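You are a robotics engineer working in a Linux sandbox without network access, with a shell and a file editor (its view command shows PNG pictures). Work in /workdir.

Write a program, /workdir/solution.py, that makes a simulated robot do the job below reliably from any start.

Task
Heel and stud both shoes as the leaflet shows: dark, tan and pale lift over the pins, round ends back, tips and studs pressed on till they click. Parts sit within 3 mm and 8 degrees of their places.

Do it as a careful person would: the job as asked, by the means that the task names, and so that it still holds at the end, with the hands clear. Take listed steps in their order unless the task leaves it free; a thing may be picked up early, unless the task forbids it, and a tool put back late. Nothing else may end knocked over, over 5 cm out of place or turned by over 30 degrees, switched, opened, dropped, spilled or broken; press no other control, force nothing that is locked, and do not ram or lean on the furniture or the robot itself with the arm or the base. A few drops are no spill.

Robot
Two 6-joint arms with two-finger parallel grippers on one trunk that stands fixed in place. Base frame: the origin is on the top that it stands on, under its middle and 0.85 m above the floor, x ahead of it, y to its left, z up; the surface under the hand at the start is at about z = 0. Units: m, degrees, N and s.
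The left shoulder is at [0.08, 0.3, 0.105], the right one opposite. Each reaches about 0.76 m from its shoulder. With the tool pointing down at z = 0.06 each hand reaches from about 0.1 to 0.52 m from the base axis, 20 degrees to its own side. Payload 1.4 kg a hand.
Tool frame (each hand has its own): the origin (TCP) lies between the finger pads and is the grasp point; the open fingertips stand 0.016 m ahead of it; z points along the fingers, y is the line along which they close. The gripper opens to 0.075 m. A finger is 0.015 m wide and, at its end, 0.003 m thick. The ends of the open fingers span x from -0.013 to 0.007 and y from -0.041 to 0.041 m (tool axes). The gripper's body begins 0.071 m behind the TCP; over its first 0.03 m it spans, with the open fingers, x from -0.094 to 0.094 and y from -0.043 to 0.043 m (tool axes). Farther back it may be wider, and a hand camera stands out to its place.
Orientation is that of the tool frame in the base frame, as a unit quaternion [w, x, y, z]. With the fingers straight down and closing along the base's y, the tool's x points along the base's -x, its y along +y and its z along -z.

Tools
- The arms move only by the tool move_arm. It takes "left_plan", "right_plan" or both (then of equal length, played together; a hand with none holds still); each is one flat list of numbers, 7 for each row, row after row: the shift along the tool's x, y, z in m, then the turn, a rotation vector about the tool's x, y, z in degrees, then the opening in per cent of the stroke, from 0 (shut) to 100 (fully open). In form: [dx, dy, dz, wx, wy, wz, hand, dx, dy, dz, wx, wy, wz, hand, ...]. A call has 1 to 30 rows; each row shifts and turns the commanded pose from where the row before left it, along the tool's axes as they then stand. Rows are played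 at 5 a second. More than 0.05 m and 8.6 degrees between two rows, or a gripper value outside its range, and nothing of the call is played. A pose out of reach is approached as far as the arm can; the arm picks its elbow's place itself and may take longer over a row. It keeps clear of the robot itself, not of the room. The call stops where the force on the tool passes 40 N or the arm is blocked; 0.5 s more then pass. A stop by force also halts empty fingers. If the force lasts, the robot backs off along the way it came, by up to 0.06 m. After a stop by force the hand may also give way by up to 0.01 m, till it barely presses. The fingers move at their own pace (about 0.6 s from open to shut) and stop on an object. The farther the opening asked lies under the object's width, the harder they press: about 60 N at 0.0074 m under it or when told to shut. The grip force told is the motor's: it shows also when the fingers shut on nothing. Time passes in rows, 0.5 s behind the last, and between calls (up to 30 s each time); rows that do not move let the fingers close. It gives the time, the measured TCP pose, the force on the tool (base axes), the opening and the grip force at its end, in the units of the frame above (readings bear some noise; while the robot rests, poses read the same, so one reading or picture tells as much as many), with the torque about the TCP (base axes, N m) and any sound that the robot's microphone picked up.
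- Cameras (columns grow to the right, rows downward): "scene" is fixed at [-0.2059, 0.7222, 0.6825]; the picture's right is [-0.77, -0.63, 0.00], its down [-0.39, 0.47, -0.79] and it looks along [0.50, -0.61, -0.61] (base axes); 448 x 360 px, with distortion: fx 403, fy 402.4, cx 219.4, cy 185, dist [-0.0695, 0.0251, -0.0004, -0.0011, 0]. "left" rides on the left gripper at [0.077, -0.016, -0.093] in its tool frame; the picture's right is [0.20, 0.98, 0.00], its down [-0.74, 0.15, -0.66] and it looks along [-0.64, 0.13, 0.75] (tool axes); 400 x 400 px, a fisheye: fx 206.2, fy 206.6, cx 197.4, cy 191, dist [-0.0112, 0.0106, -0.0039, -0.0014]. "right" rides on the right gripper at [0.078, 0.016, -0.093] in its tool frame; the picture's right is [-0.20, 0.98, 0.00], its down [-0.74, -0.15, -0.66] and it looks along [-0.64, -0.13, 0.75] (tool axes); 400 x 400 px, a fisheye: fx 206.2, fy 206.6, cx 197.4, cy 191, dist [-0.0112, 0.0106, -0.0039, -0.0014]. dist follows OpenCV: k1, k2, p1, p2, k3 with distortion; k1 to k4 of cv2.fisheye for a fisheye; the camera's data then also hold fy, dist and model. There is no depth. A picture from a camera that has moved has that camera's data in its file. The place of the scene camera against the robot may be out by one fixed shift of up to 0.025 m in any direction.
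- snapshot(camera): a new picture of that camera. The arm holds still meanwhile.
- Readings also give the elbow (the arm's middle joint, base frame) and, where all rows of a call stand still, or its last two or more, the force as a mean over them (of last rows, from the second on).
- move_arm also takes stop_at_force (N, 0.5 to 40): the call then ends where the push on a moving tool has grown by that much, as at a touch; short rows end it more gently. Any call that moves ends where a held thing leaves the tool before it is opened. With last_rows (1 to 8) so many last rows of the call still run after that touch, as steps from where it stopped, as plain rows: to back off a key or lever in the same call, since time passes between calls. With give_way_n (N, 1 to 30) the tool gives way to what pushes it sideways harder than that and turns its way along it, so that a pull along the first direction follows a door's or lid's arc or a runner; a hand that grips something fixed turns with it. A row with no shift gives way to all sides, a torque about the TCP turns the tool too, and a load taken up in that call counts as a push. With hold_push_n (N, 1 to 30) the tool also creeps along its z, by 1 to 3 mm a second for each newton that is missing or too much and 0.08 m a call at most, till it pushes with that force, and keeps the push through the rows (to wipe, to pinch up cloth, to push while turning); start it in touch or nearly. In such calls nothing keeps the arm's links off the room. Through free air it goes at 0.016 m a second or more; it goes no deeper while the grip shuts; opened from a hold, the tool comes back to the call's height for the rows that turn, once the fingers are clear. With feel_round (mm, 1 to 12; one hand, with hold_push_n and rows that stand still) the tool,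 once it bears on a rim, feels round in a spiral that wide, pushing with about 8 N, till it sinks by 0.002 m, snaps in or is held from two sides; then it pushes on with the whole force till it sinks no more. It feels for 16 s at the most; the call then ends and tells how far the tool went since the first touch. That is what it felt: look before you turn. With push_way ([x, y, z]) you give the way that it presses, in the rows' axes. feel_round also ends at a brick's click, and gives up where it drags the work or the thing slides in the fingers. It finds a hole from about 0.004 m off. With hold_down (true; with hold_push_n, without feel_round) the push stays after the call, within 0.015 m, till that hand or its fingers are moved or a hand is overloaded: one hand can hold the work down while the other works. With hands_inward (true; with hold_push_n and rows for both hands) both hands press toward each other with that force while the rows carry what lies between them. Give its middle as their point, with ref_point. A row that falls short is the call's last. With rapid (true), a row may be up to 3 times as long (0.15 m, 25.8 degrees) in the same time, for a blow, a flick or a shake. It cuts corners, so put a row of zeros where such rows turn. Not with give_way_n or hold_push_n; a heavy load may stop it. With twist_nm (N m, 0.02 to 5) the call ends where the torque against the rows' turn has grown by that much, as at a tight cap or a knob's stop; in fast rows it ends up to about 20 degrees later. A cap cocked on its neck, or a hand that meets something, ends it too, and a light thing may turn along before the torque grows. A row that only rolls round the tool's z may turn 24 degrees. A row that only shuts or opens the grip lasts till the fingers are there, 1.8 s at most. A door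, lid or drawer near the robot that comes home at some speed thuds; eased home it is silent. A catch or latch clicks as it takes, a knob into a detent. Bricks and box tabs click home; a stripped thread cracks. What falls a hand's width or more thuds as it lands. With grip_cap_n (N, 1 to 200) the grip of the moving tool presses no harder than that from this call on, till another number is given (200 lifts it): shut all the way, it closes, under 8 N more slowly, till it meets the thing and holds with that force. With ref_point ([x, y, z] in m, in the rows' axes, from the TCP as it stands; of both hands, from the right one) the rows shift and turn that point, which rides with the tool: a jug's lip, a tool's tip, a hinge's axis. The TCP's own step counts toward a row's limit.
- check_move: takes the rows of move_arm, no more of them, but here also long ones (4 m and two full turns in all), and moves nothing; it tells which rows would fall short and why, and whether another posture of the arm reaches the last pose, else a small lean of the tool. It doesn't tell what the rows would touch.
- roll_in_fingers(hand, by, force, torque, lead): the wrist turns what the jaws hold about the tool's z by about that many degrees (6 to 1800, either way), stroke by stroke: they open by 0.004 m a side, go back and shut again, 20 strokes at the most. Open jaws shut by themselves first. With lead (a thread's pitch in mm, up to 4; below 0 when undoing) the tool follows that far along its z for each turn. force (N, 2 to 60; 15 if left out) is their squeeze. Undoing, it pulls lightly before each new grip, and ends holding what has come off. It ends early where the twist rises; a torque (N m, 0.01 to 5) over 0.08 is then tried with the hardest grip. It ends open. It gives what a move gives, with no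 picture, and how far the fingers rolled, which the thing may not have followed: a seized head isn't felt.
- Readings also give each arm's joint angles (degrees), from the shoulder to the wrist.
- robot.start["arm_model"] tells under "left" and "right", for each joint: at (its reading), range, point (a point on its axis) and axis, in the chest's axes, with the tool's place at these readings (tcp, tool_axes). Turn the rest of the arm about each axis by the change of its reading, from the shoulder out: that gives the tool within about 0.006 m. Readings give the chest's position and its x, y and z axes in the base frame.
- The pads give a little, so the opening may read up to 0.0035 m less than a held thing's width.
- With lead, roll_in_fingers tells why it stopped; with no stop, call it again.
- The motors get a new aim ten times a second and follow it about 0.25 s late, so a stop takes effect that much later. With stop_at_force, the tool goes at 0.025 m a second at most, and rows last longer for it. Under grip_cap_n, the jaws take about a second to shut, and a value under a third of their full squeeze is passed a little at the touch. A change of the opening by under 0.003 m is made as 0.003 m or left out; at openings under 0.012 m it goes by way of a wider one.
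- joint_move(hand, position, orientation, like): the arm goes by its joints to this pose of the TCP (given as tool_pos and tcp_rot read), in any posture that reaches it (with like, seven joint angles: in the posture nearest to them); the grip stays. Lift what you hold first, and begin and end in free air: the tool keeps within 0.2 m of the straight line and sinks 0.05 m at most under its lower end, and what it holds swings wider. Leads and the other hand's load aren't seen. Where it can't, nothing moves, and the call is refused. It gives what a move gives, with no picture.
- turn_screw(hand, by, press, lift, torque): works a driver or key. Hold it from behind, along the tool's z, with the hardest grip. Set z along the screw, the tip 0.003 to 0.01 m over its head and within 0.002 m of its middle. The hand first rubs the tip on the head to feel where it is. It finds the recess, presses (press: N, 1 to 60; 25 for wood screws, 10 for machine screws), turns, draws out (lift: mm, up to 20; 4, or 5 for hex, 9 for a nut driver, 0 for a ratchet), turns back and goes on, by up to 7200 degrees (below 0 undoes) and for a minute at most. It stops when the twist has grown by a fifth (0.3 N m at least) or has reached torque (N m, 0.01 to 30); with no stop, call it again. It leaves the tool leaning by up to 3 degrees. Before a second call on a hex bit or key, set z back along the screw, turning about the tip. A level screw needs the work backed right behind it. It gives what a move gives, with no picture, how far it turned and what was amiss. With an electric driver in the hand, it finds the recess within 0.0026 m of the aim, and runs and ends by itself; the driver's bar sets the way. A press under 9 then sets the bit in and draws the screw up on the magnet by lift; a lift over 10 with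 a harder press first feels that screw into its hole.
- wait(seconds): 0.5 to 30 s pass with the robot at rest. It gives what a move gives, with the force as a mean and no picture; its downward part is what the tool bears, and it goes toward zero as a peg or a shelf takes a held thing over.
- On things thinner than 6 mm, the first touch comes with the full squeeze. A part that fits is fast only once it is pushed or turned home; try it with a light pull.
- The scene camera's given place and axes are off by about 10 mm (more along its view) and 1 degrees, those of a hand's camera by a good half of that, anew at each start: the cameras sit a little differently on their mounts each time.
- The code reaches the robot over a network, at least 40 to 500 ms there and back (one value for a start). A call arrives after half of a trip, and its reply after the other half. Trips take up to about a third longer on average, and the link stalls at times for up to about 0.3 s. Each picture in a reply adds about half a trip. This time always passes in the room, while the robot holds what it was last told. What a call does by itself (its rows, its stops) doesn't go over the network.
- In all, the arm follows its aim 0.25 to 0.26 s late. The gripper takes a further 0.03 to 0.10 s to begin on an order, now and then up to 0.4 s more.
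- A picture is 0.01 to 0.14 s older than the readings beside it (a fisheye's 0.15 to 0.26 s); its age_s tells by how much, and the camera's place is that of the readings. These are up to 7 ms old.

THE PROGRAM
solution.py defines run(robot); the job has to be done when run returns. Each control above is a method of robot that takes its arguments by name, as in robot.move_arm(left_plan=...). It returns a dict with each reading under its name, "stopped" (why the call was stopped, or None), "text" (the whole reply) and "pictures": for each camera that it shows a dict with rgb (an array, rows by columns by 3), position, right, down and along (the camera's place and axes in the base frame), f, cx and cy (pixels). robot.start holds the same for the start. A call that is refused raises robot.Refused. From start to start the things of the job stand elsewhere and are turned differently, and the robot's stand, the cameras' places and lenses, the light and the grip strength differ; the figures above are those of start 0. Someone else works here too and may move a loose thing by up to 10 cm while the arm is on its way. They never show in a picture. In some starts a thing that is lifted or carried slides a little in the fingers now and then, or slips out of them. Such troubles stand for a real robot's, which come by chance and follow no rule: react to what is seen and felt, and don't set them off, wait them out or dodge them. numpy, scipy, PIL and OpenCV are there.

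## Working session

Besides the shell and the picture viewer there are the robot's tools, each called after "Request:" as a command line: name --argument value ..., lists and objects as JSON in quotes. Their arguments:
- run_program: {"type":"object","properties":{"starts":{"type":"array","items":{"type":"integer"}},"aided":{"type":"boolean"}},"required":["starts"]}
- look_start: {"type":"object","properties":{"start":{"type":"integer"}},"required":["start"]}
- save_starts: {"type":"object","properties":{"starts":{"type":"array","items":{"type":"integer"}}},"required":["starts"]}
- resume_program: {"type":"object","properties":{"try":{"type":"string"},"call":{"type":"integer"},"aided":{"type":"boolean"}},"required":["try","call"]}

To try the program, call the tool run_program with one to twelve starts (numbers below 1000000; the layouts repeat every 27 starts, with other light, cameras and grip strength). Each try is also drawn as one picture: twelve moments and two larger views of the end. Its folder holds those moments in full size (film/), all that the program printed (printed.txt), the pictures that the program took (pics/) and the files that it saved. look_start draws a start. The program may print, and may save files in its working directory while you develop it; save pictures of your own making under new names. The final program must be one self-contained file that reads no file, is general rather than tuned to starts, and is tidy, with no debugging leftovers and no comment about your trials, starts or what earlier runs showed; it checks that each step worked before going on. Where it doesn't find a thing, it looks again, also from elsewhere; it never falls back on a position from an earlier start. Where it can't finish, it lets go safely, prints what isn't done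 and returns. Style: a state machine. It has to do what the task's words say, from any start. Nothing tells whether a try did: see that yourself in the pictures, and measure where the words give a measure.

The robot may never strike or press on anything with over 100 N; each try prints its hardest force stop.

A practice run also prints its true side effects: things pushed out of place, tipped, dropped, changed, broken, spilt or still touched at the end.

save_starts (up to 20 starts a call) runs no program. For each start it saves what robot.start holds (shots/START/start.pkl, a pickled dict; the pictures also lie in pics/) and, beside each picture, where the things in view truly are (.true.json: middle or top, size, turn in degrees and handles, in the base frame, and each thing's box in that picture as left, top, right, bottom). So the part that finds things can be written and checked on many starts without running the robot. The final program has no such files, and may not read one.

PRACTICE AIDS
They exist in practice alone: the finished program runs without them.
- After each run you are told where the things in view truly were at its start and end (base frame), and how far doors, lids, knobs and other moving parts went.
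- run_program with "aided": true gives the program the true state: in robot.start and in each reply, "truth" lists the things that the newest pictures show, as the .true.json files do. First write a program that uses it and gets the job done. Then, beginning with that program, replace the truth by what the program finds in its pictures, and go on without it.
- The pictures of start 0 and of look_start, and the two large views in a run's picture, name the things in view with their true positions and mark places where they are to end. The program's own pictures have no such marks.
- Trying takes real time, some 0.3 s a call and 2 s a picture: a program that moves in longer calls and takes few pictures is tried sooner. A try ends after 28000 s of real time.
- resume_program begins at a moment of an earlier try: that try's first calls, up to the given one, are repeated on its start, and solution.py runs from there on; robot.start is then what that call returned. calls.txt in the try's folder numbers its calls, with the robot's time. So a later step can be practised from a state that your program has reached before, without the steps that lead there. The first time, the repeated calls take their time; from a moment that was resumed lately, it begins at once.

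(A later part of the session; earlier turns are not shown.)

```bash
cd /workdir && cat dev/kin.py dev/cam.py dev/body.py dev/k0.py
```

```text
import numpy as np
from scipy.spatial.transform import Rotation

UP = np.array([0.0, 0.0, 1.0])

def unit(v):
    v = np.asarray(v, float)
    return v / np.linalg.norm(v)

def rot(vec):
    return Rotation.from_rotvec(np.asarray(vec, float)).as_matrix()

def rotvec(R):
    return Rotation.from_matrix(R).as_rotvec()

def turn(axis, degrees):
    return rot(unit(axis) * np.radians(degrees))

def pose(R=None, p=None):
    T = np.eye(4)
    if R is not None:
        T[:3, :3] = R
    if p is not None:
        T[:3, 3] = p
    return T

def inv(T):
    return pose(T[:3, :3].T, -T[:3, :3].T @ T[:3, 3])

def apply(T, pts):
    return np.asarray(pts, float) @ T[:3, :3].T + T[:3, 3]

class Chain:
    UPPER, FORE, BEND, WRIST, HAND, CRANK, REACH0 = 0.264, 0.2522, 13.76, 0.0744, 0.1656, 0.044, 0.02
    LOW = np.array([-148, -88, 2, -88, 2, -118.0])
    HIGH = np.array([173, 118, 175, 88, 178, 118.0])

    def __init__(self, side):
        self.s = 1.0 if side == 'left' else -1.0
        self.base = np.array([0.06, 0.3 * self.s, 0.105])

    def frames(self, q):
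        s = self.s
        R = turn(UP, -s * q[0])
        Y = [0, 1, 0]
        shoulder = self.base + R @ [self.REACH0, 0, 0]
        elbow = shoulder + R @ turn(Y, q[1]) @ UP * self.UPPER
        wrist = elbow + R @ turn(Y, q[1] + q[2] - self.BEND) @ UP * self.FORE
        R = R @ turn(Y, q[1] + q[2] + q[3])
        knuckle = wrist + R @ UP * self.WRIST
        R = R @ turn([1, 0, 0], -s * (q[4] - 90)) @ turn(UP, -s * q[5])
        return pose(R, knuckle + R @ [self.CRANK, 0, self.HAND]), np.array([shoulder, elbow, wrist, knuckle])

    def fk(self, q):
        return self.frames(q)[0]

    def ik(self, T):
        s, R = self.s, T[:3, :3]
        w = T[:3, 3] - R @ [self.CRANK, 0, self.HAND] - self.base
        yaw = np.arctan2(w[1], w[0])
        c, n = np.cos(yaw), np.sin(yaw)
        L = np.array([[c, n, 0], [-n, c, 0], [0, 0, 1]]) @ R
        pitch = np.arctan2(L[0, 2], L[2, 2]) % (2 * np.pi)
        side = -np.arcsin(np.clip(L[1, 2], -1, 1))
        roll = np.arctan2(L[1, 0], L[1, 1])
        r = np.hypot(w[0], w[1]) - self.REACH0 - self.WRIST * np.sin(pitch)
        z = w[2] - self.WRIST * np.cos(pitch)
        cosine = (r * r + z * z - self.UPPER ** 2 - self.FORE ** 2) / (2 * self.UPPER * self.FORE)
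        if abs(cosine) > 1:
            return None
        bend = np.arccos(cosine)
        lift = np.arctan2(r, z) - np.arctan2(self.FORE * np.sin(bend), self.UPPER + self.FORE * cosine)
        yaw, lift, bend, pitch, side, roll = np.degrees([yaw, lift, bend, pitch, side, roll])
        bend += self.BEND
        return np.array([-s * yaw, lift, bend, pitch - lift - bend, 90 - s * side, -s * roll])

    def margin(self, T):
        q = self.ik(T)
        return -99.0 if q is None else float(np.min(np.minimum(q - self.LOW, self.HIGH - q)))

def tool_pose(p, heading, lean=0.0, roll=0.0):
    """Fingers down, leaning forward by lean toward the compass heading (camera behind)."""
    R = turn(UP, heading) @ turn([0, 1, 0], 180 - lean) @ turn(UP, roll)
    return pose(R, p)
import cv2

class View:
    """One fisheye picture; T is the camera's pose as read."""
    def __init__(self, pic):
        self.rgb = np.asarray(pic['rgb'])
        self.f = np.array([pic['f'], pic['fy']])
        self.c = np.array([pic['cx'], pic['cy']])
        self.k = np.asarray(pic['dist'], float)
        u, _, v = np.linalg.svd(np.array([pic['right'], pic['down'], pic['along']]).T)
        self.T = pose(u @ v, pic['position'])

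    def bend(self, a):
        s, k = a * a, self.k
        return a * (1 + s * (k[0] + s * (k[1] + s * (k[2] + s * k[3]))))

    def project(self, P):
        P = np.asarray(P, float)
        r = np.hypot(P[..., 0], P[..., 1]) + 1e-12
        a = np.arctan2(r, P[..., 2])
        return P[..., :2] * ((self.bend(np.minimum(a, 1.45)) + np.maximum(a - 1.45, 0)) / r)[..., None] * self.f + self.c

    def rays(self, px):
        m = (np.asarray(px, float) - self.c) / self.f
        d = np.linalg.norm(m, axis=-1) + 1e-12
        a = d.copy()
        for _ in range(6):
            a += d - self.bend(a)
        return np.concatenate([m * (np.sin(a) / d)[..., None], np.cos(a)[..., None]], -1)

    @property
    def colour(self):
        if not hasattr(self, '_colour'):
            self._colour = cv2.GaussianBlur(self.rgb.astype(np.float32), (0, 0), 0.6)
        return self._colour

    def sample(self, px, image=None):
        image = self.colour if image is None else image
        flat = np.asarray(px, np.float32).reshape(-1, 2)
        rows = -(-len(flat) // 1024)
        grid = np.resize(flat, (rows, 1024, 2))
        out = cv2.remap(image, grid, None, cv2.INTER_CUBIC, borderMode=cv2.BORDER_REPLICATE)
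        return out.reshape(rows * 1024, -1)[:len(flat)].reshape(np.shape(px)[:-1] + image.shape[2:])

    def inside(self, px, border=4):
        h, w = self.rgb.shape[:2]
        return ((px[..., 0] > border) & (px[..., 0] < w - 1 - border) & (px[..., 1] > border)
                & (px[..., 1] < h - 1 - border) & (np.linalg.norm(px - self.c, axis=-1) < 1.07 * self.f[0] - border))

    def normals(self, P, outward):
        """Pixels and unit picture normals of edge points P whose edges run along `tangent`."""
        px = self.project(P)
        t = self.project(P + 1e-4 * outward) - px
        t /= np.linalg.norm(t, axis=-1, keepdims=True) + 1e-12
        return px, np.stack([t[:, 1], -t[:, 0]], -1)

    def edges(self, px, n, reach, tint=None):
        """Offset along n and strength of the best edge near each pixel; tint picks a signed colour step."""
        t = np.arange(-reach - 1.5, reach + 1.6, 0.5)
        along = np.stack([-n[:, 1], n[:, 0]], -1)
        at = px[:, None, None] + t[None, :, None, None] * n[:, None, None] + np.array([-1.0, 0, 1])[:, None] * along[:, None, None]
        profile = self.sample(at).mean(2)
        step = profile[:, 4:] - profile[:, :-4]
        response = np.linalg.norm(step, axis=-1) / np.sqrt(3) if tint is None else step @ np.asarray(tint, np.float32)
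        t, mid = t[3:-3], response[:, 1:-1]
        peak = (mid >= response[:, :-2]) & (mid > response[:, 2:]) & (mid > 0)
        score = np.where(peak, np.sqrt(np.maximum(mid, 0)) * np.exp(-0.5 * (t / (0.8 * reach)) ** 2), 0)
        k, i = score.argmax(1), np.arange(len(px))
        a, b, c = response[i, k], response[i, k + 1], response[i, k + 2]
        found = (score[i, k] > 0) & self.inside(px)
        return t[k] + 0.25 * (a - c) / np.minimum(a - 2 * b + c, -1e-6) * found, b * found

class Body:
    """Where an arm's tool and camera truly are for given joint readings."""
    OFFSET, SAG, SLACK, PLAY, SHIFT, TILT, MOUNT = (slice(a, b) for a, b in
        ((0, 6), (6, 12), (12, 18), (18, 24), (24, 27), (27, 29), (29, 35)))

    def __init__(self, side):
        self.chain = Chain(side)
        s = self.chain.s
        u, _, v = np.linalg.svd([[.2026 * s, -.7384, -.6432], [.9792, .1527 * s, .1332 * s], [0, -.6569, .754]])
        self.mount0 = pose(u @ v, [.07742, -.01582 * s, -.0938])
        self.k = np.zeros(35)

    def weight(self, q):
        def energy(q):
            T, F = self.chain.frames(q)
            return 9.81 * (0.6 * F[0, 2] + 1.05 * F[1, 2] + 0.45 * F[2, 2] + 0.4 * F[3, 2] + 0.8 * apply(T, [-0.044, 0, -0.11])[2])
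        e = energy(q)
        return np.array([(e - energy(q + 0.01 * d)) / np.radians(0.01) for d in np.eye(6)])

    def bias(self, q, way, k):
        g = self.weight(q)
        return k[self.OFFSET] + k[self.SAG] * g + k[self.SLACK] * np.tanh(g / 0.15) + k[self.PLAY] * way

    def stand(self, k):
        return pose(rot(np.radians([*k[self.TILT], 0])), k[self.SHIFT] / 1000)

    def mount(self, k=None):
        m = (self.k if k is None else k)[self.MOUNT]
        return self.mount0 @ pose(rot(np.radians(m[:3])), m[3:] / 1000)

    def tool(self, q, way):
        return self.stand(self.k) @ self.chain.fk(q + self.bias(q, way, self.k))

    def joints(self, T, way=0):
        true = self.chain.ik(inv(self.stand(self.k)) @ T)
        return None if true is None else true - self.bias(true - self.k[self.OFFSET], way, self.k)
K0={(0, 'left'): [0.234, 0.396, -0.297, 3.43, 0.892, -0.956, -0.0, 0.024, 0.199, 0.127, -0.134, -0.0, -0.0, 0.004, -0.003, 0.252, 0.352, -0.0, -0.173, -0.038, -0.008, -0.027, -0.049, -0.066, 18.88, -1.617, -3.427, -0.041, -1.147, -0.072, 0.499, -0.027, 1.086, 3.475, -6.337], (0, 'right'): [-0.143, 0.727, -0.859, -1.091, 0.001, -1.753, -0.0, 0.011, 0.245, 0.105, 0.13, -0.0, -0.0, 0.006, -0.007, 0.116, 0.28, -0.0, -0.17, -0.052, -0.016, -0.007, -0.106, -0.039, -1.908, -1.359, 0.658, 0.111, -1.032, 0.359, 0.519, 0.009, -0.878, 1.398, -2.948], (13, 'left'): [-0.017, -0.023, -0.312, -2.591, 0.391, 2.793, -0.0, 0.07, 0.144, 0.219, 0.284, 0.0, -0.0, -0.001, -0.003, 0.078, 0.259, 0.0, -0.148, -0.011, -0.007, -0.012, -0.047, -0.059, -6.736, 0.148, 0.111, 0.008, -0.738, -0.387, 0.353, -0.219, -3.204, -2.555, -4.948], (13, 'right'): [0.384, -0.113, -0.714, 2.057, 0.593, -3.47, 0.0, 0.059, 0.116, 0.147, 0.084, 0.0, 0.0, -0.001, -0.006, 0.181, 0.291, 0.0, -0.164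, -0.0, 0.011, -0.03, -0.081, -0.055, 9.033, 2.102, -4.118, -0.05, -0.528, -0.508, -0.209, 0.239, -4.032, 2.217, 0.982]}
```

```bash
cd /workdir && cat dev/t_arm.py dev/t_lib.py dev/t7.py; cat tmp/common.py tmp/fing.py; cat mk.sh last.sh sheet.py up.py summ.py
```

```text
import pickle
LOG=[]
OUT=open('verbose.txt','w')
np.set_printoptions(precision=1,suppress=True,linewidth=200)
def note(*a): print(*a,file=OUT,flush=True)
def quat_R(q): return Rotation.from_quat([q[1],q[2],q[3],q[0]]).as_matrix()
class Arm:
    LAG=np.array([.3,.55,.6,.5,.5,.45])
    def __init__(s,robot,side,k):
        s.robot,s.side=robot,side; s.b=Body(side); s.b.k=np.array(k); s.ch=s.b.chain; s.way=np.zeros(6); s.q=None
        s.read(robot.start); s.aim=s.q.copy(); s.grip=100
    def read(s,r):
        s.r=r; q=s.ch.ik(pose(quat_R(r[s.side+'_tcp_rot']),r[s.side+'_tool_pos']))
        if s.q is not None: s.way=np.where(abs(q-s.q)>0.15,np.sign(q-s.q),s.way)
        s.q=q; s.T=s.b.tool(q,s.way); s.open=r[s.side+'_opening']
    def play(s,qs,grip=None,tag='',**kw):
        if grip is not None: s.grip=grip
        for i in range(0,len(qs),30):
            out=[]; c=s.ch.fk(s.aim)
            for q in qs[i:i+30]:
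                P=s.ch.fk(q); D=inv(c)@P; out+=list(D[:3,3])+list(np.degrees(rotvec(D[:3,:3])))+[s.grip]; c=P
            r=s.robot.move_arm(**{s.side+'_plan':[float(x) for x in out]},**kw); s.read(r); s.aim=np.array(q,float)
            extra=[l for l in r['text'].split('\n') if not l.startswith(('clock','left_','right_','chest','left joints','right joints'))]
            note(s.side[0],r['clock'],tag,'T',s.T[:3,3]*1000,'lag',s.aim-s.q,'F',r[s.side+'_force'],'open',s.open,r[s.side+'_grasp_force'],r['stopped'],extra,{k:v for k,v in r.items() if not k.startswith(('left','right','chest','clock','text','stopped','pictures','truth'))})
            LOG.append(dict(kind='move',side=s.side,aim=s.aim.copy(),q=s.q.copy(),kw=kw,r={k:v for k,v in r.items() if k not in('pictures',)}))
            if r['stopped']:
                s.aim=s.q.copy(); return r
        return r
    def ramp(s,q0,q1,step=0.04):
        n=1
        while True:
            Q=[q0+(q1-q0)*k/n for k in range(n+1)]; P=[s.ch.fk(q) for q in Q]
            if all(np.linalg.norm((a-b)[:3,3])<step and np.linalg.norm(rotvec(a[:3,:3].T@b[:3,:3]))<np.radians(8) for a,b in zip(P,P[1:])): return Q[1:]
            n+=1
    def go(s,T,step=0.04,**kw):
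        q=s.b.joints(T,s.way); way=np.where(abs(q-s.q)>0.12,np.sign(q-s.q),0); q=s.b.joints(T,np.where(way,way,s.way))
        assert (np.minimum(q-s.ch.LOW,s.ch.HIGH-q)>1).all(),q
        lag=np.where(way==s.way,np.clip((s.aim-s.q)*way,s.LAG-.3,s.LAG+.3),s.LAG)
        aim=np.where(way==0,s.aim,q+way*lag)
        r=s.play(s.ramp(s.aim,aim,step)+[aim],**kw); note('    err',(s.T-T)[:3,3]*1000,np.degrees(rotvec(s.T[:3,:3]@T[:3,:3].T))); return r
    def settle(s,T,tol=0.0008,n=4):
        for i in range(n):
            s.go(T,0.04 if i==0 else 0.01)
            if np.linalg.norm((s.T-T)[:3,3])<tol: break
    def nudge(s,d,step=0.004,**kw):
        P=s.ch.fk(s.aim); n=int(np.linalg.norm(d)/step)+1
        return s.play([s.ch.ik(pose(P[:3,:3],P[:3,3]+np.array(d)*k/n)) for k in range(1,n+1)],**kw)
    def fingers(s,grip,**kw): return s.play([s.aim],grip,**kw)
    def snap(s,tag=''):
        r=s.robot.snapshot(camera=s.side); p=r['pictures'][s.side]
        LOG.append(dict(kind='pic',tag=tag,side=s.side,pic=p,T=s.T.copy(),q=s.q.copy(),way=s.way.copy(),k=s.b.k,open=s.open,truth=r.get('truth')))
        note('  pic',sum(e['kind']=='pic' for e in LOG)-1,tag)
        return r.get('truth')
def up(T,dz): return pose(T[:3,:3],T[:3,3]+[0,0,dz])
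def run(robot):
    try: main(robot)
    finally: pickle.dump(LOG,open('log.pkl','wb'))
def jac(ch,q,pt):
    p=apply(ch.fk(q),pt); return np.array([(apply(ch.fk(q+d*.01),pt)-p)/np.radians(.01) for d in np.eye(6)]).T
SOFT=np.degrees(1/np.array([64,64,64,8,8,8.]))
STUD=[.0048,0,.0133]
def holding(centre,heading,lean,local):
    T=tool_pose([0,0,0],heading,lean); T[:3,3]=np.array(centre)-T[:3,:3]@np.array(local); return T
def where(A):
    x=max([x for x in A.r['truth'] if 'stud' in x['name']],key=lambda x:x['centre'][2]); return np.round(np.array(x['centre'])*1000).astype(int).tolist(),x['tilt']
def jump(A,q):
    P=A.ch.fk(q); x,y,z,w=Rotation.from_matrix(P[:3,:3]).as_quat(); t=A.r['clock']
    try: r=A.robot.joint_move(hand=A.side,position=P[:3,3].tolist(),orientation=[w,x,y,z])
    except A.robot.Refused as ex: print('refused',ex); return
    A.read(r); A.aim=np.array(q); note('jump',round(r['clock']-t,1),'lag',A.aim-A.q,r['right_force'],where(A),r['stopped'],r['text'].split('\n')[-3:])
AIM=[57.634736291774466, -31.754828424358724, 117.81206783517796, 72.51251856395417, 76.48810659759565, -30.540428875397637]
def wobble(A,pt,N,r,turns,q=None):
    q=A.q.copy() if q is None else q; J=jac(A.ch,q,pt); n=6*turns
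    A.play([q+SOFT*(J.T@[r*min(1,(i+1)/6)*np.cos(i*np.pi/3),r*min(1,(i+1)/6)*np.sin(i*np.pi/3),-N]) for i in range(n)]+[q+SOFT*(J.T@[0,0,-N])])
def main(robot):
    L=Arm(robot,'left',K0[0,'left']); L.aim=np.array(AIM); L.grip=0; L.way=np.sign(L.aim-L.q)
    LIFT=np.array([.0015,0,.0136]); heel=np.array([.148,.158,.1445]); bias=np.zeros(3)
    def tip():
        x=max([x for x in L.r['truth'] if 'tip' in x['name']],key=lambda x:x['centre'][2]); return np.round(np.array(x['centre'])*1000),x['yaw'],x['tilt']
    bias=(tip()[0]/1000-apply(L.T,LIFT))*[1,1,0]
    for off in ((2,0),(-2,0),(0,2),(0,-2),(0,0),(3,0)):
        P=holding(heel+[off[0]/1000,off[1]/1000,0]-bias,-90,20,LIFT)
        L.go(up(L.T,0.008),0.004); jump(L,L.b.joints(up(P,0.02))); L.go(up(P,0.010),.004); L.go(up(P,0.003),0.003); a=tip()
        L.nudge([0,0,-0.009],0.002); b=tip(); wobble(L,LIFT,3,3,2); print(off,a,b,tip(),L.r.get('heard')); L.play(L.ramp(L.aim,L.q,0.02))
    if tip()[0][2]>143:
        P=holding(heel-bias,-90,20,LIFT); L.go(up(L.T,0.008),0.004); L.go(up(P,0.010),.004); L.go(up(P,0.003),0.003); L.nudge([0,0,-0.009],0.002); wobble(L,LIFT,3,3,2)
    q=L.q.copy(); J=jac(L.ch,q,LIFT)
    for F in (6,12,18,24,0):
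        aim=q+SOFT*(J.T@[0,0,-F]); L.play(L.ramp(L.aim,aim,0.015)+[aim]); print(F,tip(),L.r['left_force'],L.r.get('heard'))
    L.fingers(80); print('open',tip(),L.r.get('heard')); L.go(up(L.T,0.04),0.01); L.snap('tip'); L.go(tool_pose([.25,.3,.2],0,25,60))
    A=Arm(robot,'right',K0[0,'right']); AL=35
    HEAD=np.array([.004,0,.0135]); END=HEAD+0.0115*np.array([np.sin(np.radians(AL)),0,np.cos(np.radians(AL))])
    G=holding([.367,-.244,.0115],10,AL,HEAD)
    A.go(up(G,0.10),grip=50); A.go(up(G,0.04)); A.go(up(G,0.012),.01); A.go(G,0.004); A.snap('grasp')
    A.fingers(0,grip_cap_n=40); A.go(up(G,0.03),0.01); A.go(up(G,0.19))
    for hole in (np.array([.3012,-.024,.1355]),np.array([.3012,.176,.1355])):
        h=np.degrees(np.arctan2(hole[1]+.3,hole[0]-.06)); f=np.array([np.cos(np.radians(h)),np.sin(np.radians(h)),0]); s=np.cross(UP,f); bias=np.zeros(3)
        A.go(up(holding(hole,h,50,END),0.035))
        for n,side in enumerate((0,1.5,-1.5,0,1.5,-1.5)):
            P=holding(hole+f*0.005+s*side/1000-bias,h,50,END)
            jump(A,A.b.joints(up(P,0.02))); A.go(up(P,0.010),.004); A.go(up(P,0.003),0.003)
            def show(t):
                x,ti=where(A); e=np.array(x)-hole*1000+f*8*np.sin(np.radians(ti)); r=(apply(A.T,END)+bias-hole)*1000
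                print('   ',t,'f %.1f s %.1f z %d tilt %d | read %.1f %.1f %.1f'%(e@f,e@s,x[2],ti,r@f,r@s,r[2])); return (e-r)*[1,1,0]/1000
            print(hole[1],side); e=show('hover'); bias=bias+e/(n+1)
            if n==0: A.snap('hover')
            A.nudge([0,0,-(apply(A.T,END)[2]-hole[2])-0.005],0.002); show('land')
            q=A.q.copy(); J=jac(A.ch,q,END); T=A.ch.fk(q)
            def at(back,F): return A.ch.ik(pose(T[:3,:3],T[:3,3]-f*back))+SOFT*(J.T@F)
            A.play([at(i*0.001,-3.5*UP-f*2*min(1,i/4)+s*1.5*[1,0,-1,0][i%4]) for i in range(13)]); show('drag')
            T=A.ch.fk(A.q); c=apply(T,END); rows=[]
            for i in range(14):
                R=turn(s,13*min(1,max(0,i-2)/10)); q=A.ch.ik(pose(R@T[:3,:3],c+R@(T[:3,3]-c))); w=2.0*(i<13)
                rows.append(q+SOFT*(jac(A.ch,q,END).T@(-6*UP+w*(f*np.cos(i*np.pi/3)+s*np.sin(i*np.pi/3)))))
            A.play(rows); show('upright')
            if n==0: A.snap('upright')
            A.play(A.ramp(A.aim,A.q,0.02)); A.go(up(A.T,0.015),0.004)
import sys,pickle,json,glob
import numpy as np, cv2
from scipy.optimize import least_squares
np.set_printoptions(precision=2,suppress=True,linewidth=170)
exec(open('/workdir/dev/kin.py').read()); exec(open('/workdir/dev/cam.py').read())
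def pics(run): return [e for e in pickle.load(open(run+'/log.pkl','rb')) if e['kind']=='pic']
def blobs(v):
    g=v.rgb.astype(np.float32).mean(2)
    g=cv2.GaussianBlur(g,(0,0),0.7)
    bg=cv2.morphologyEx(g,cv2.MORPH_CLOSE,cv2.getStructuringElement(cv2.MORPH_ELLIPSE,(23,23)))
    d=1-g/(bg+1)
    n,lab,st,cen=cv2.connectedComponentsWithStats(((d>0.3)&(bg>45)).astype(np.uint8))
    out=[]
    for i in range(1,n):
        x,y,w,h,a=st[i]
        if a<4 or w>26 or h>22 or a<0.55*w*h or x<4 or y<4 or x+w>395 or y+h>395: continue
        sl=np.s_[y-3:y+h+3,x-3:x+w+3]
        m=cv2.dilate((lab[sl]==i).astype(np.uint8),np.ones((5,5),np.uint8))>0
        ring=g[sl][~m]
        if len(ring)<8 or ring.std()>0.12*ring.mean(): continue
        W=np.clip(1-g[sl]/np.median(ring)-0.08,0,1)*m
        yy,xx=np.mgrid[sl]
        out.append(((W*xx).sum()/W.sum(),(W*yy).sum()/W.sum(),a))
    return np.array(out).reshape(-1,3)
exec(open('tmp/common.py').read())
def mount(side):
    s=1 if side=='left' else -1
    R=np.array([[.2026*s,-.7384,-.6432],[.9792,.1527*s,.1332*s],[0,-.6569,.754]]); u,_,v=np.linalg.svd(R)
    return pose(u@v,[.07742,-.01582*s,-.0938])
ZB=np.array([-34,-22,-10,2,11.]); ZF=np.array([-48,-38,-28,-18,-8,2,11.])
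s0=np.r_[-34,-25,-17,-9.5,-4, 19,15,11,7,4.5,3,1.5, 5.0, 0.0]
def outline(s,o):
    zs=s[-1]; nodes=np.vstack([np.c_[s[:5],np.zeros(5),ZB+zs],np.c_[np.full(7,7.),s[5:12],ZF+zs][::-1]]); P=[];Tn=[]
    for a,b,n in zip(nodes,nodes[1:],[5]*4+[3]+[5]*6):
        for u in ((np.arange(n)+.5)/n): P.append(a+(b-a)*u); Tn.append(unit(b-a))
    P=np.array(P)+[0,o/2,0]; Tn=np.array(Tn)
    return np.vstack([P,P*[1,-1,1]])/1000,np.vstack([Tn,-Tn*[1,-1,1]])
items=[]
for st in range(27):
    d=pickle.load(open(f'shots/{st}/start.pkl','rb'))
    for side in('left','right'): items.append(((st,side),View(d['pictures'][side]),d[side+'_opening']*1000))
for e in pics('runs/007_start13'):
    if e['tag']=='self' and e['T'][2,3]<0.15: items.append(((13,e['side']),View(e['pic']),e['open']*1000))
keys=sorted(set(k for k,_,_ in items)); m={k:np.zeros(6) for k in keys}
s0=np.r_[s0[:12],5.0]; s=s0.copy()
def Tc(k,mm): return inv(mount(k[1])@pose(rot(np.radians(mm[:3])),mm[3:]/1000))
def geom(k,v,o,s,mm):
    P,Tn=outline(s,o); T=Tc(k,mm); C=apply(T,P); px,n=v.normals(C,Tn@T[:3,:3].T)
    ok=np.ones(len(P),bool); h=len(P)//2; cy=inv(T)[1,3]*1000
    ok[:23]&=o/2-cy>8; ok[h:h+23]&=o/2+cy>8
    if o<10: ok[:23]=False; ok[h:h+23]=False
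    return px,n,ok
# coarse shift
for k,v,o in items[:54]:
    px,n,ok=geom(k,v,o,s,m[k]); g=np.log(v.colour.mean(2)+10); best=[]
    for dx in range(-14,15):
        for dy in range(-14,15):
            p=px+[dx,dy]; best.append((np.clip(v.sample(p+SG*2*n,g)-v.sample(p-SG*2*n,g),-.3,.5).mean() if 'SG' in globals() else 0,dx,dy))
        if 'SG' not in globals():
            SG=np.sign(((px-px[:len(px)//2].mean(0))*n)[:len(px)//2].sum()); print('sign',SG)
    _,dx,dy=max(best); m[k][3:5]=-np.array([dx,dy])*0.6
from scipy.optimize._numdiff import approx_derivative
for it,reach in enumerate((6,5,4,3,2.5,2.5,2.5)):
    N=len(s)+6*len(keys); H=np.zeros((N,N)); g=np.zeros(N); rs=[]
    for k,v,o in items:
        px,n,ok=geom(k,v,o,s,m[k]); t,w=v.edges(px,n*SG,reach,np.ones(3)/3); ob=px+t[:,None]*n*SG
        ok&=w>15; f=lambda z:((geom(k,v,o,z[:len(s)],z[len(s):])[0]-ob)*n).sum(1)[ok]
        z=np.r_[s,m[k]]; r=f(z); J=approx_derivative(f,z,abs_step=1e-3,method='2-point'); W=1/(1+(r/(reach/6))**2)/0.4**2
        idx=np.r_[np.arange(len(s)),len(s)+6*keys.index(k)+np.arange(6)]
        H[np.ix_(idx,idx)]+=J.T@(J*W[:,None]); g[idx]+=J.T@(W*r); rs.append(np.median(abs(r)))
    sg=np.r_[np.full(len(s),5 if it else .1),np.tile([.5,.5,.5,3,3,3],len(keys))]; z=np.r_[s-s0,np.concatenate([m[k] for k in keys])]
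    C=np.linalg.inv(H+np.diag(sg**-2.)); dz=-C@(g+z/sg**2); s=s+dz[:len(s)]
    for i,k in enumerate(keys): m[k]+=dz[len(s)+6*i:len(s)+6*i+6]
    print(np.median(rs),np.max(rs),s)
M=np.array([m[k] for k in keys]); print('mean',M.mean(0),'std',M.std(0)); 
for k in ((0,'left'),(0,'right'),(13,'left'),(13,'right')):
    i=len(s)+6*keys.index(k); print(k,m[k],np.sqrt(np.diag(C)[i:i+6]))
ims=[]
for k,v,o in items[54:]:
    px,n,ok=geom(k,v,o,s,m[k]); im=cv2.resize(v.rgb[130:260,100:300,::-1],None,fx=2,fy=2,interpolation=cv2.INTER_CUBIC)
    for p in px[ok]: cv2.circle(im,tuple(((p-[100,130])*2+.5).round().astype(int).tolist()),0,(0,255,0))
    ims.append(im)
cv2.imwrite('tmp/a.png',np.vstack([np.hstack(ims[0:8:2]),np.hstack(ims[1:8:2])]))
#!/bin/bash
cd /workdir; cat dev/kin.py dev/body.py dev/k0.py dev/t_arm.py "$@" > solution.py; python3 -m py_compile solution.py
#!/bin/bash
ls -d /workdir/runs/* | sort -V | tail -${1:-1}
import sys,pickle,cv2,numpy as np
# usage: sheet.py run scale cols idx...   (idx among pictures in log.pkl)
log=[e for e in pickle.load(open(sys.argv[1]+'/log.pkl','rb')) if e['kind']=='pic']
s=float(sys.argv[2]); cols=int(sys.argv[3]); idx=list(map(int,sys.argv[4:])) or range(len(log))
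ims=[]
for i in idx:
    im=cv2.resize(np.ascontiguousarray(log[i]['pic']['rgb'][:,:,::-1]),(int(400*s),int(400*s)),interpolation=cv2.INTER_CUBIC if s>=1 else cv2.INTER_AREA)
    cv2.putText(im,'%d %s %s'%(i,log[i]['side'][0],log[i]['tag']),(3,14),0,0.5,(0,255,255),1); ims.append(im)
while len(ims)%cols: ims.append(ims[0]*0)
cv2.imwrite('/workdir/tmp/a.png',np.vstack([np.hstack(ims[i:i+cols]) for i in range(0,len(ims),cols)]))
import sys,cv2
# usage: up.py in out scale [x0 y0 x1 y1]
im=cv2.imread(sys.argv[1]); s=float(sys.argv[3])
if len(sys.argv)>4:
    x0,y0,x1,y1=map(int,sys.argv[4:8]); im=im[y0:y1,x0:x1]
cv2.imwrite(sys.argv[2],cv2.resize(im,None,fx=s,fy=s,interpolation=cv2.INTER_CUBIC))
import json,glob,pickle,sys
for s in map(int,sys.argv[1:]):
    d=pickle.load(open(f'shots/{s}/start.pkl','rb'))
    t={}
    for c in ('scene','left','right'):
        for x in json.load(open(f'shots/{s}/pics/000_{c}.true.json'))['things']:
            t[(x['name'],tuple(x['centre']))]=x
    t=list(t.values())
    def f(x):
        c=x['centre']
        return '(%d,%d,%d|%s/%s)'%(c[0]*1000,c[1]*1000,c[2]*1000,'%d'%x['yaw'] if 'yaw' in x else '?',x.get('tilt'))
    print('==',s,'jack',[f(x) for x in t if 'jack' in x['name']], set(x['name'] for x in t)-{'shoe jack','sole stud','dark heel lift','tan heel lift','pale heel lift','rubber heel tip'})
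    print('  ',' '.join(x['name'][0]+f(x) for x in sorted(t,key=lambda x:x['name']) if 'heel' in x['name']))
    st=[x for x in t if 'stud' in x['name']]
    print('  ',len(st),' '.join(f(x) for x in st))
```

View /workdir/start0/pics/000_scene.png

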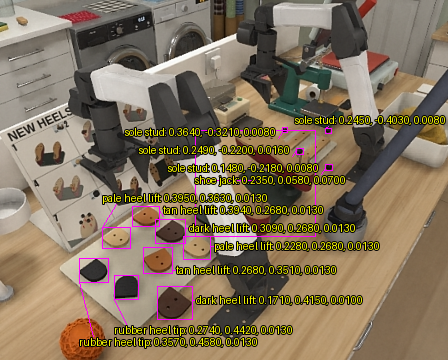

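```bash
cd /workdir && python3 sheet.py runs/005_start0 1 4 && python3 summ.py $(seq 0 26)
```

```text
== 0 jack ['(235,58,70|-90/0)'] set()
   d(171,415,10|-176/11) d(309,268,13|-90/0) p(395,363,13|-90/0) p(228,268,13|-90/0) r(274,442,13|44/0) r(357,458,13|-90/0) t(268,351,13|-106/0) t(394,268,13|-90/0)
   7 (249,-220,16|-133/0) (148,-218,8|173/180) (371,-157,8|-109/0) (364,-321,8|48/180) (367,-244,8|-81/0) (245,-403,8|-95/0) (331,-163,16|159/0)
== 1 jack ['(234,44,70|-90/0)'] set()
   d(220,346,13|138/0) d(309,268,13|-90/0) p(408,395,13|95/0) p(228,268,13|-90/0) r(229,462,13|77/0) r(312,449,13|29/0) t(311,363,13|-90/0) t(394,268,13|-90/0)
   7 (185,-285,16|68/0) (267,-299,15|11/41) (137,-188,8|147/0) (318,-335,16|38/0) (253,-356,16|127/0) (385,-360,8|-87/0) (322,-394,8|-167/0)
== 2 jack ['(278,57,70|-87/0)'] set()
   d(174,373,5|-152/0) d(360,268,13|-90/0) p(446,363,13|-90/0) p(278,268,13|-90/0) r(317,458,13|-90/0) r(407,458,13|-90/0) t(361,363,13|-90/0) t(445,268,13|-90/0)
   7 (303,-252,17|-89/90) (303,-208,17|94/90) (420,-327,8|107/0) (407,-356,8|-153/180) (218,-150,8|126/0) (317,-410,10|-7/161) (381,-404,8|-106/0)
== 3 jack ['(235,58,70|-90/0)'] set()
   d(150,358,9|-165/8) d(303,274,13|-92/0) p(389,383,13|-64/0) p(227,258,13|103/0) r(165,468,9|-51/10) r(307,466,13|60/0) t(308,369,13|-92/0) t(388,271,13|-92/0)
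   7 (221,-153,8|-109/180) (157,-198,8|151/0) (260,-191,16|-154/0) (220,-133,8|87/0) (372,-153,8|-114/0) (342,-328,8|-68/0) (250,-353,16|111/0)
== 4 jack ['(231,53,70|-91/0)'] set()
   d(175,343,11|165/10) d(310,268,13|-90/0) p(402,340,13|-5/0) p(228,268,13|-90/0) r(190,462,13|92/0) r(357,458,13|-90/0) t(311,363,13|-90/0) t(394,268,13|-90/0)
   7 (152,-229,8|28/180) (183,-293,16|20/0) (358,-199,8|-30/0) (277,-152,9|-177/90) (169,-157,8|-168/0) (313,-252,15|-12/41) (257,-303,17|-94/90)
== 5 jack ['(235,58,70|-90/0)'] {'label printer print button', 'shoe leaflet'}
   d(310,268,13|-90/0) p(409,362,13|1/0) p(228,268,13|-90/0) r(267,458,13|-90/0) r(357,458,13|-90/0) t(269,388,13|-16/0) t(395,268,13|-90/0)
   6 (264,-225,16|127/0) (185,-284,16|-84/0) (299,-136,8|158/180) (381,-251,8|-112/0) (322,-324,17|86/90) (352,-173,8|-89/0)
== 6 jack ['(279,45,70|-92/0)'] set()
   d(239,280,13|-144/0) d(359,268,13|-90/0) p(445,363,13|-90/0) p(235,471,13|140/13) r(317,458,13|-90/0) r(415,453,13|4/0) t(360,363,13|-90/0) t(444,268,13|-90/0)
   7 (211,-235,9|-91/90) (270,-247,20|-90/0) (301,-278,16|89/0) (408,-373,8|126/180) (315,-410,8|153/180) (396,-322,8|62/0) (357,-405,8|21/0)
== 7 jack ['(235,58,70|-90/0)'] set()
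   d(186,453,13|168/0) d(309,268,13|-90/0) p(399,348,13|123/0) p(228,268,13|-90/0) r(267,458,13|-90/0) r(368,462,13|70/0) t(247,362,13|123/0) t(394,268,13|-90/0)
   7 (176,-162,8|99/0) (252,-297,16|167/0) (254,-248,16|-172/0) (144,-215,8|83/0) (325,-149,8|168/180) (249,-349,16|-137/0) (126,-155,8|-67/0)
== 8 jack ['(235,58,70|-90/0)'] {'label printer print button', 'shoe leaflet'}
   d(197,349,13|73/0) d(309,268,13|-90/0) p(395,363,13|-90/0) p(228,268,13|-90/0) r(197,476,13|145/0) r(357,458,13|-90/0) t(310,363,13|-90/0) t(394,268,13|-90/0)
   5 (257,-214,16|52/0) (253,-298,17|-92/90) (318,-391,8|-121/0) (373,-398,8|-19/0) (343,-193,8|-113/0)
== 9 jack ['(228,58,70|-90/0)'] {'label printer print button'}
   d(181,397,12|-141/15) d(310,268,13|-90/0) p(396,363,13|-90/0) p(228,268,13|-90/0) r(267,458,13|-90/0) r(367,443,13|44/0) t(306,353,13|-136/0) t(394,268,13|-90/0)
   6 (164,-212,8|-162/0) (133,-259,8|119/0) (344,-212,9|87/90) (317,-150,8|-52/0) (357,-380,8|-71/0) (359,-169,8|126/0)
== 10 jack ['(232,44,70|-89/0)'] set()
   d(195,372,13|-58/0) d(309,268,13|-90/0) p(395,363,13|-90/0) p(228,268,13|-90/0) r(193,472,13|173/0) r(370,473,13|55/0) t(310,363,13|-90/0) t(389,290,13|-176/0)
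   7 (172,-169,8|-126/0) (265,-278,16|-50/0) (328,-250,16|28/0) (379,-387,8|31/0) (295,-138,8|-95/180) (364,-175,8|102/0) (315,-409,10|180/152)
== 11 jack ['(235,58,70|-90/0)'] set()
   d(191,349,13|23/0) d(310,268,13|-90/0) p(396,363,13|-90/0) p(233,255,13|15/0) r(267,458,13|-90/0) r(357,458,13|-90/0) t(285,349,13|-68/0) t(395,268,13|-90/0)
   7 (165,-265,9|88/90) (243,-194,15|141/41) (262,-258,16|151/0) (358,-364,8|-4/0) (326,-320,16|-7/0) (325,-150,8|3/0) (371,-318,8|-123/0)
== 12 jack ['(235,58,70|-90/0)'] {'label printer print button'}
   d(315,377,13|10/0) p(396,363,13|-90/0) p(263,269,13|-14/0) r(238,449,13|178/0) r(231,349,13|-41/0) t(317,456,13|20/0) t(389,288,13|61/0)
   7 (249,-199,16|25/0) (169,-191,8|177/0) (347,-360,8|-143/0) (290,-388,8|138/0) (227,-392,8|-159/0) (187,-152,8|-43/0) (271,-155,8|129/0)
== 13 jack ['(235,58,70|-90/0)'] set()
   d(190,356,13|-139/0) d(309,268,13|-90/0) p(395,363,13|-90/0) p(228,268,13|-90/0) r(276,471,13|-58/0) r(357,458,13|-90/0) t(311,363,13|-90/0) t(394,268,13|-90/0)
   7 (171,-171,8|81/0) (164,-206,8|25/0) (252,-246,17|94/90) (367,-311,8|171/180) (361,-249,8|150/180) (303,-142,8|124/0) (231,-401,8|-24/0)
== 14 jack ['(229,43,70|-89/0)'] {'label printer print button'}
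   d(187,406,13|125/0) d(305,264,13|-91/0) p(212,246,13|38/0) r(267,455,12|-91/0) r(340,439,13|101/0) t(299,347,13|-68/0) t(390,262,13|-91/0)
   7 (259,-296,16|83/0) (152,-199,8|42/180) (351,-246,9|89/90) (366,-146,8|17/0) (259,-405,8|126/0) (350,-377,8|-116/0) (383,-337,8|-130/0)
== 15 jack ['(234,58,70|-91/0)'] set()
   d(212,310,13|73/0) d(309,268,13|-90/0) p(395,389,13|-160/0) p(168,466,10|-135/11) r(257,472,13|30/0) r(357,458,13|-90/0) t(310,363,13|-90/0) t(394,268,13|-90/0)
   7 (151,-200,8|24/0) (257,-217,16|-154/0) (220,-297,20|-90/0) (326,-334,16|132/0) (349,-259,9|90/90) (148,-262,8|124/0) (326,-225,16|-163/0)
== 16 jack ['(235,58,70|-90/0)'] set()
   d(177,457,12|58/10) d(310,268,13|-90/0) p(396,363,13|-90/0) p(228,268,13|-90/0) r(267,458,13|-90/0) r(357,458,13|-90/0) t(311,363,13|-90/0) t(394,268,13|-90/0)
   7 (163,-225,8|88/180) (167,-180,8|-147/180) (181,-301,8|-111/0) (348,-376,8|-166/0) (145,-246,8|21/0) (266,-147,8|33/0) (336,-168,8|5/0)
== 17 jack ['(234,33,70|-90/0)'] set()
   d(198,358,13|57/0) d(310,268,13|-90/0) p(396,363,13|-90/0) p(228,268,13|-90/0) r(267,458,13|-90/0) r(357,458,13|-90/0) t(311,363,13|-90/0) t(395,268,13|-90/0)
   7 (243,-257,15|-111/41) (164,-191,8|-93/0) (275,-396,8|32/0) (380,-330,8|9/0) (316,-256,16|-122/0) (129,-156,8|122/0) (255,-310,16|50/0)
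== 18 jack ['(235,58,70|-90/0)'] set()
   d(189,350,13|32/0) d(308,282,13|0/0) p(395,363,13|-90/0) p(242,469,13|-100/0) r(134,239,5|176/0) r(329,466,13|179/0) t(223,250,13|-80/0) t(390,288,13|-177/0)
   7 (161,-148,8|144/180) (151,-215,8|-59/0) (354,-316,8|107/0) (385,-367,8|37/0) (369,-233,8|-173/0) (318,-156,8|-133/0) (262,-158,8|21/0)
== 19 jack ['(285,58,70|-90/0)'] set()
   d(184,291,5|131/0) d(359,268,13|-90/0) p(446,394,13|-34/0) p(284,250,13|-3/0) r(282,359,13|-15/0) r(356,394,13|173/0) t(244,471,13|-73/0) t(442,287,13|78/0)
   7 (188,-160,8|-99/180) (209,-217,8|38/0) (285,-197,15|90/41) (370,-218,16|-66/0) (419,-154,8|120/0) (401,-300,8|25/0) (426,-365,8|19/0)
== 20 jack ['(285,58,70|-90/0)'] set()
   d(230,357,12|69/11) d(357,287,13|-73/0) p(446,363,13|-90/0) p(266,255,13|-171/0) r(317,458,13|-90/0) r(425,462,13|88/0) t(374,377,13|80/0) t(445,268,13|-90/0)
   7 (270,-197,20|-90/0) (236,-235,16|-126/0) (270,-297,20|-90/0) (307,-390,8|-44/0) (418,-242,8|160/0) (372,-337,16|92/0) (402,-289,8|-128/0)
== 21 jack ['(232,45,70|-92/0)'] set()
   d(197,361,13|124/0) d(309,268,13|-90/0) p(395,363,13|-90/0) p(227,268,13|-90/0) r(223,466,13|-30/0) r(303,453,13|-64/0) t(310,363,13|-90/0) t(394,268,13|-90/0)
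   7 (251,-301,15|122/41) (155,-263,8|-62/0) (252,-237,16|151/0) (357,-182,8|3/0) (240,-408,8|-46/0) (368,-321,8|145/0) (315,-291,16|8/0)
== 22 jack ['(235,58,70|-90/0)'] {'label printer print button'}
   d(310,268,13|-90/0) p(396,363,13|-90/0) p(228,268,13|-90/0) r(267,458,13|-90/0) r(364,438,13|44/0) t(307,351,13|151/0) t(395,268,13|-90/0)
   7 (182,-176,16|153/0) (248,-186,16|-73/0) (382,-334,8|-151/0) (302,-397,8|76/0) (264,-144,8|16/0) (363,-155,8|-72/0) (356,-382,8|-5/0)
== 23 jack ['(235,58,70|-90/0)'] set()
   d(192,399,13|-2/0) d(309,268,13|-90/0) p(395,363,13|-90/0) p(228,268,13|-90/0) r(281,433,13|-12/0) r(357,458,13|-90/0) t(311,363,13|-90/0) t(394,268,13|-90/0)
   7 (163,-202,8|-36/0) (254,-266,16|-26/0) (369,-396,8|-48/0) (228,-141,8|32/0) (159,-408,8|80/0) (362,-283,8|-34/180) (357,-221,8|60/0)
== 24 jack ['(283,45,70|-88/0)'] set()
   d(233,364,13|167/13) d(236,463,13|-47/0) p(445,363,13|-90/0) p(277,268,13|-90/0) r(394,438,13|98/0) r(342,368,13|72/0) t(185,239,5|-162/0) t(444,268,13|-90/0)
   7 (317,-176,15|-132/41) (245,-284,16|-116/0) (391,-410,8|148/0) (300,-303,16|39/0) (307,-362,16|-6/0) (189,-159,8|79/0) (381,-146,8|-1/0)
== 25 jack ['(285,58,70|-90/0)'] {'heel board'}
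   d(174,276,5|-122/0) d(359,268,13|-90/0) h(360,363,4|-90/0) p(445,363,13|-90/0) p(313,379,13|34/0) r(317,458,13|-90/0) r(407,458,13|-90/0) t(224,477,11|-140/12) t(444,268,13|-90/0)
   6 (276,-136,8|-137/180) (309,-261,16|86/0) (391,-403,8|-82/0) (212,-134,8|20/0) (416,-293,8|117/0) (305,-360,16|-176/0)
== 26 jack ['(235,58,70|-90/0)'] set()
   d(211,379,13|-95/0) d(310,268,13|-90/0) p(396,363,13|-90/0) p(228,268,13|-90/0) r(267,458,13|-90/0) r(357,458,13|-90/0) t(303,343,13|-105/0) t(395,268,13|-90/0)
   7 (257,-177,16|-119/0) (197,-288,15|-149/41) (236,-389,8|-97/0) (362,-304,8|8/0) (326,-196,16|-6/0) (143,-150,8|13/0) (368,-189,8|39/0)
```

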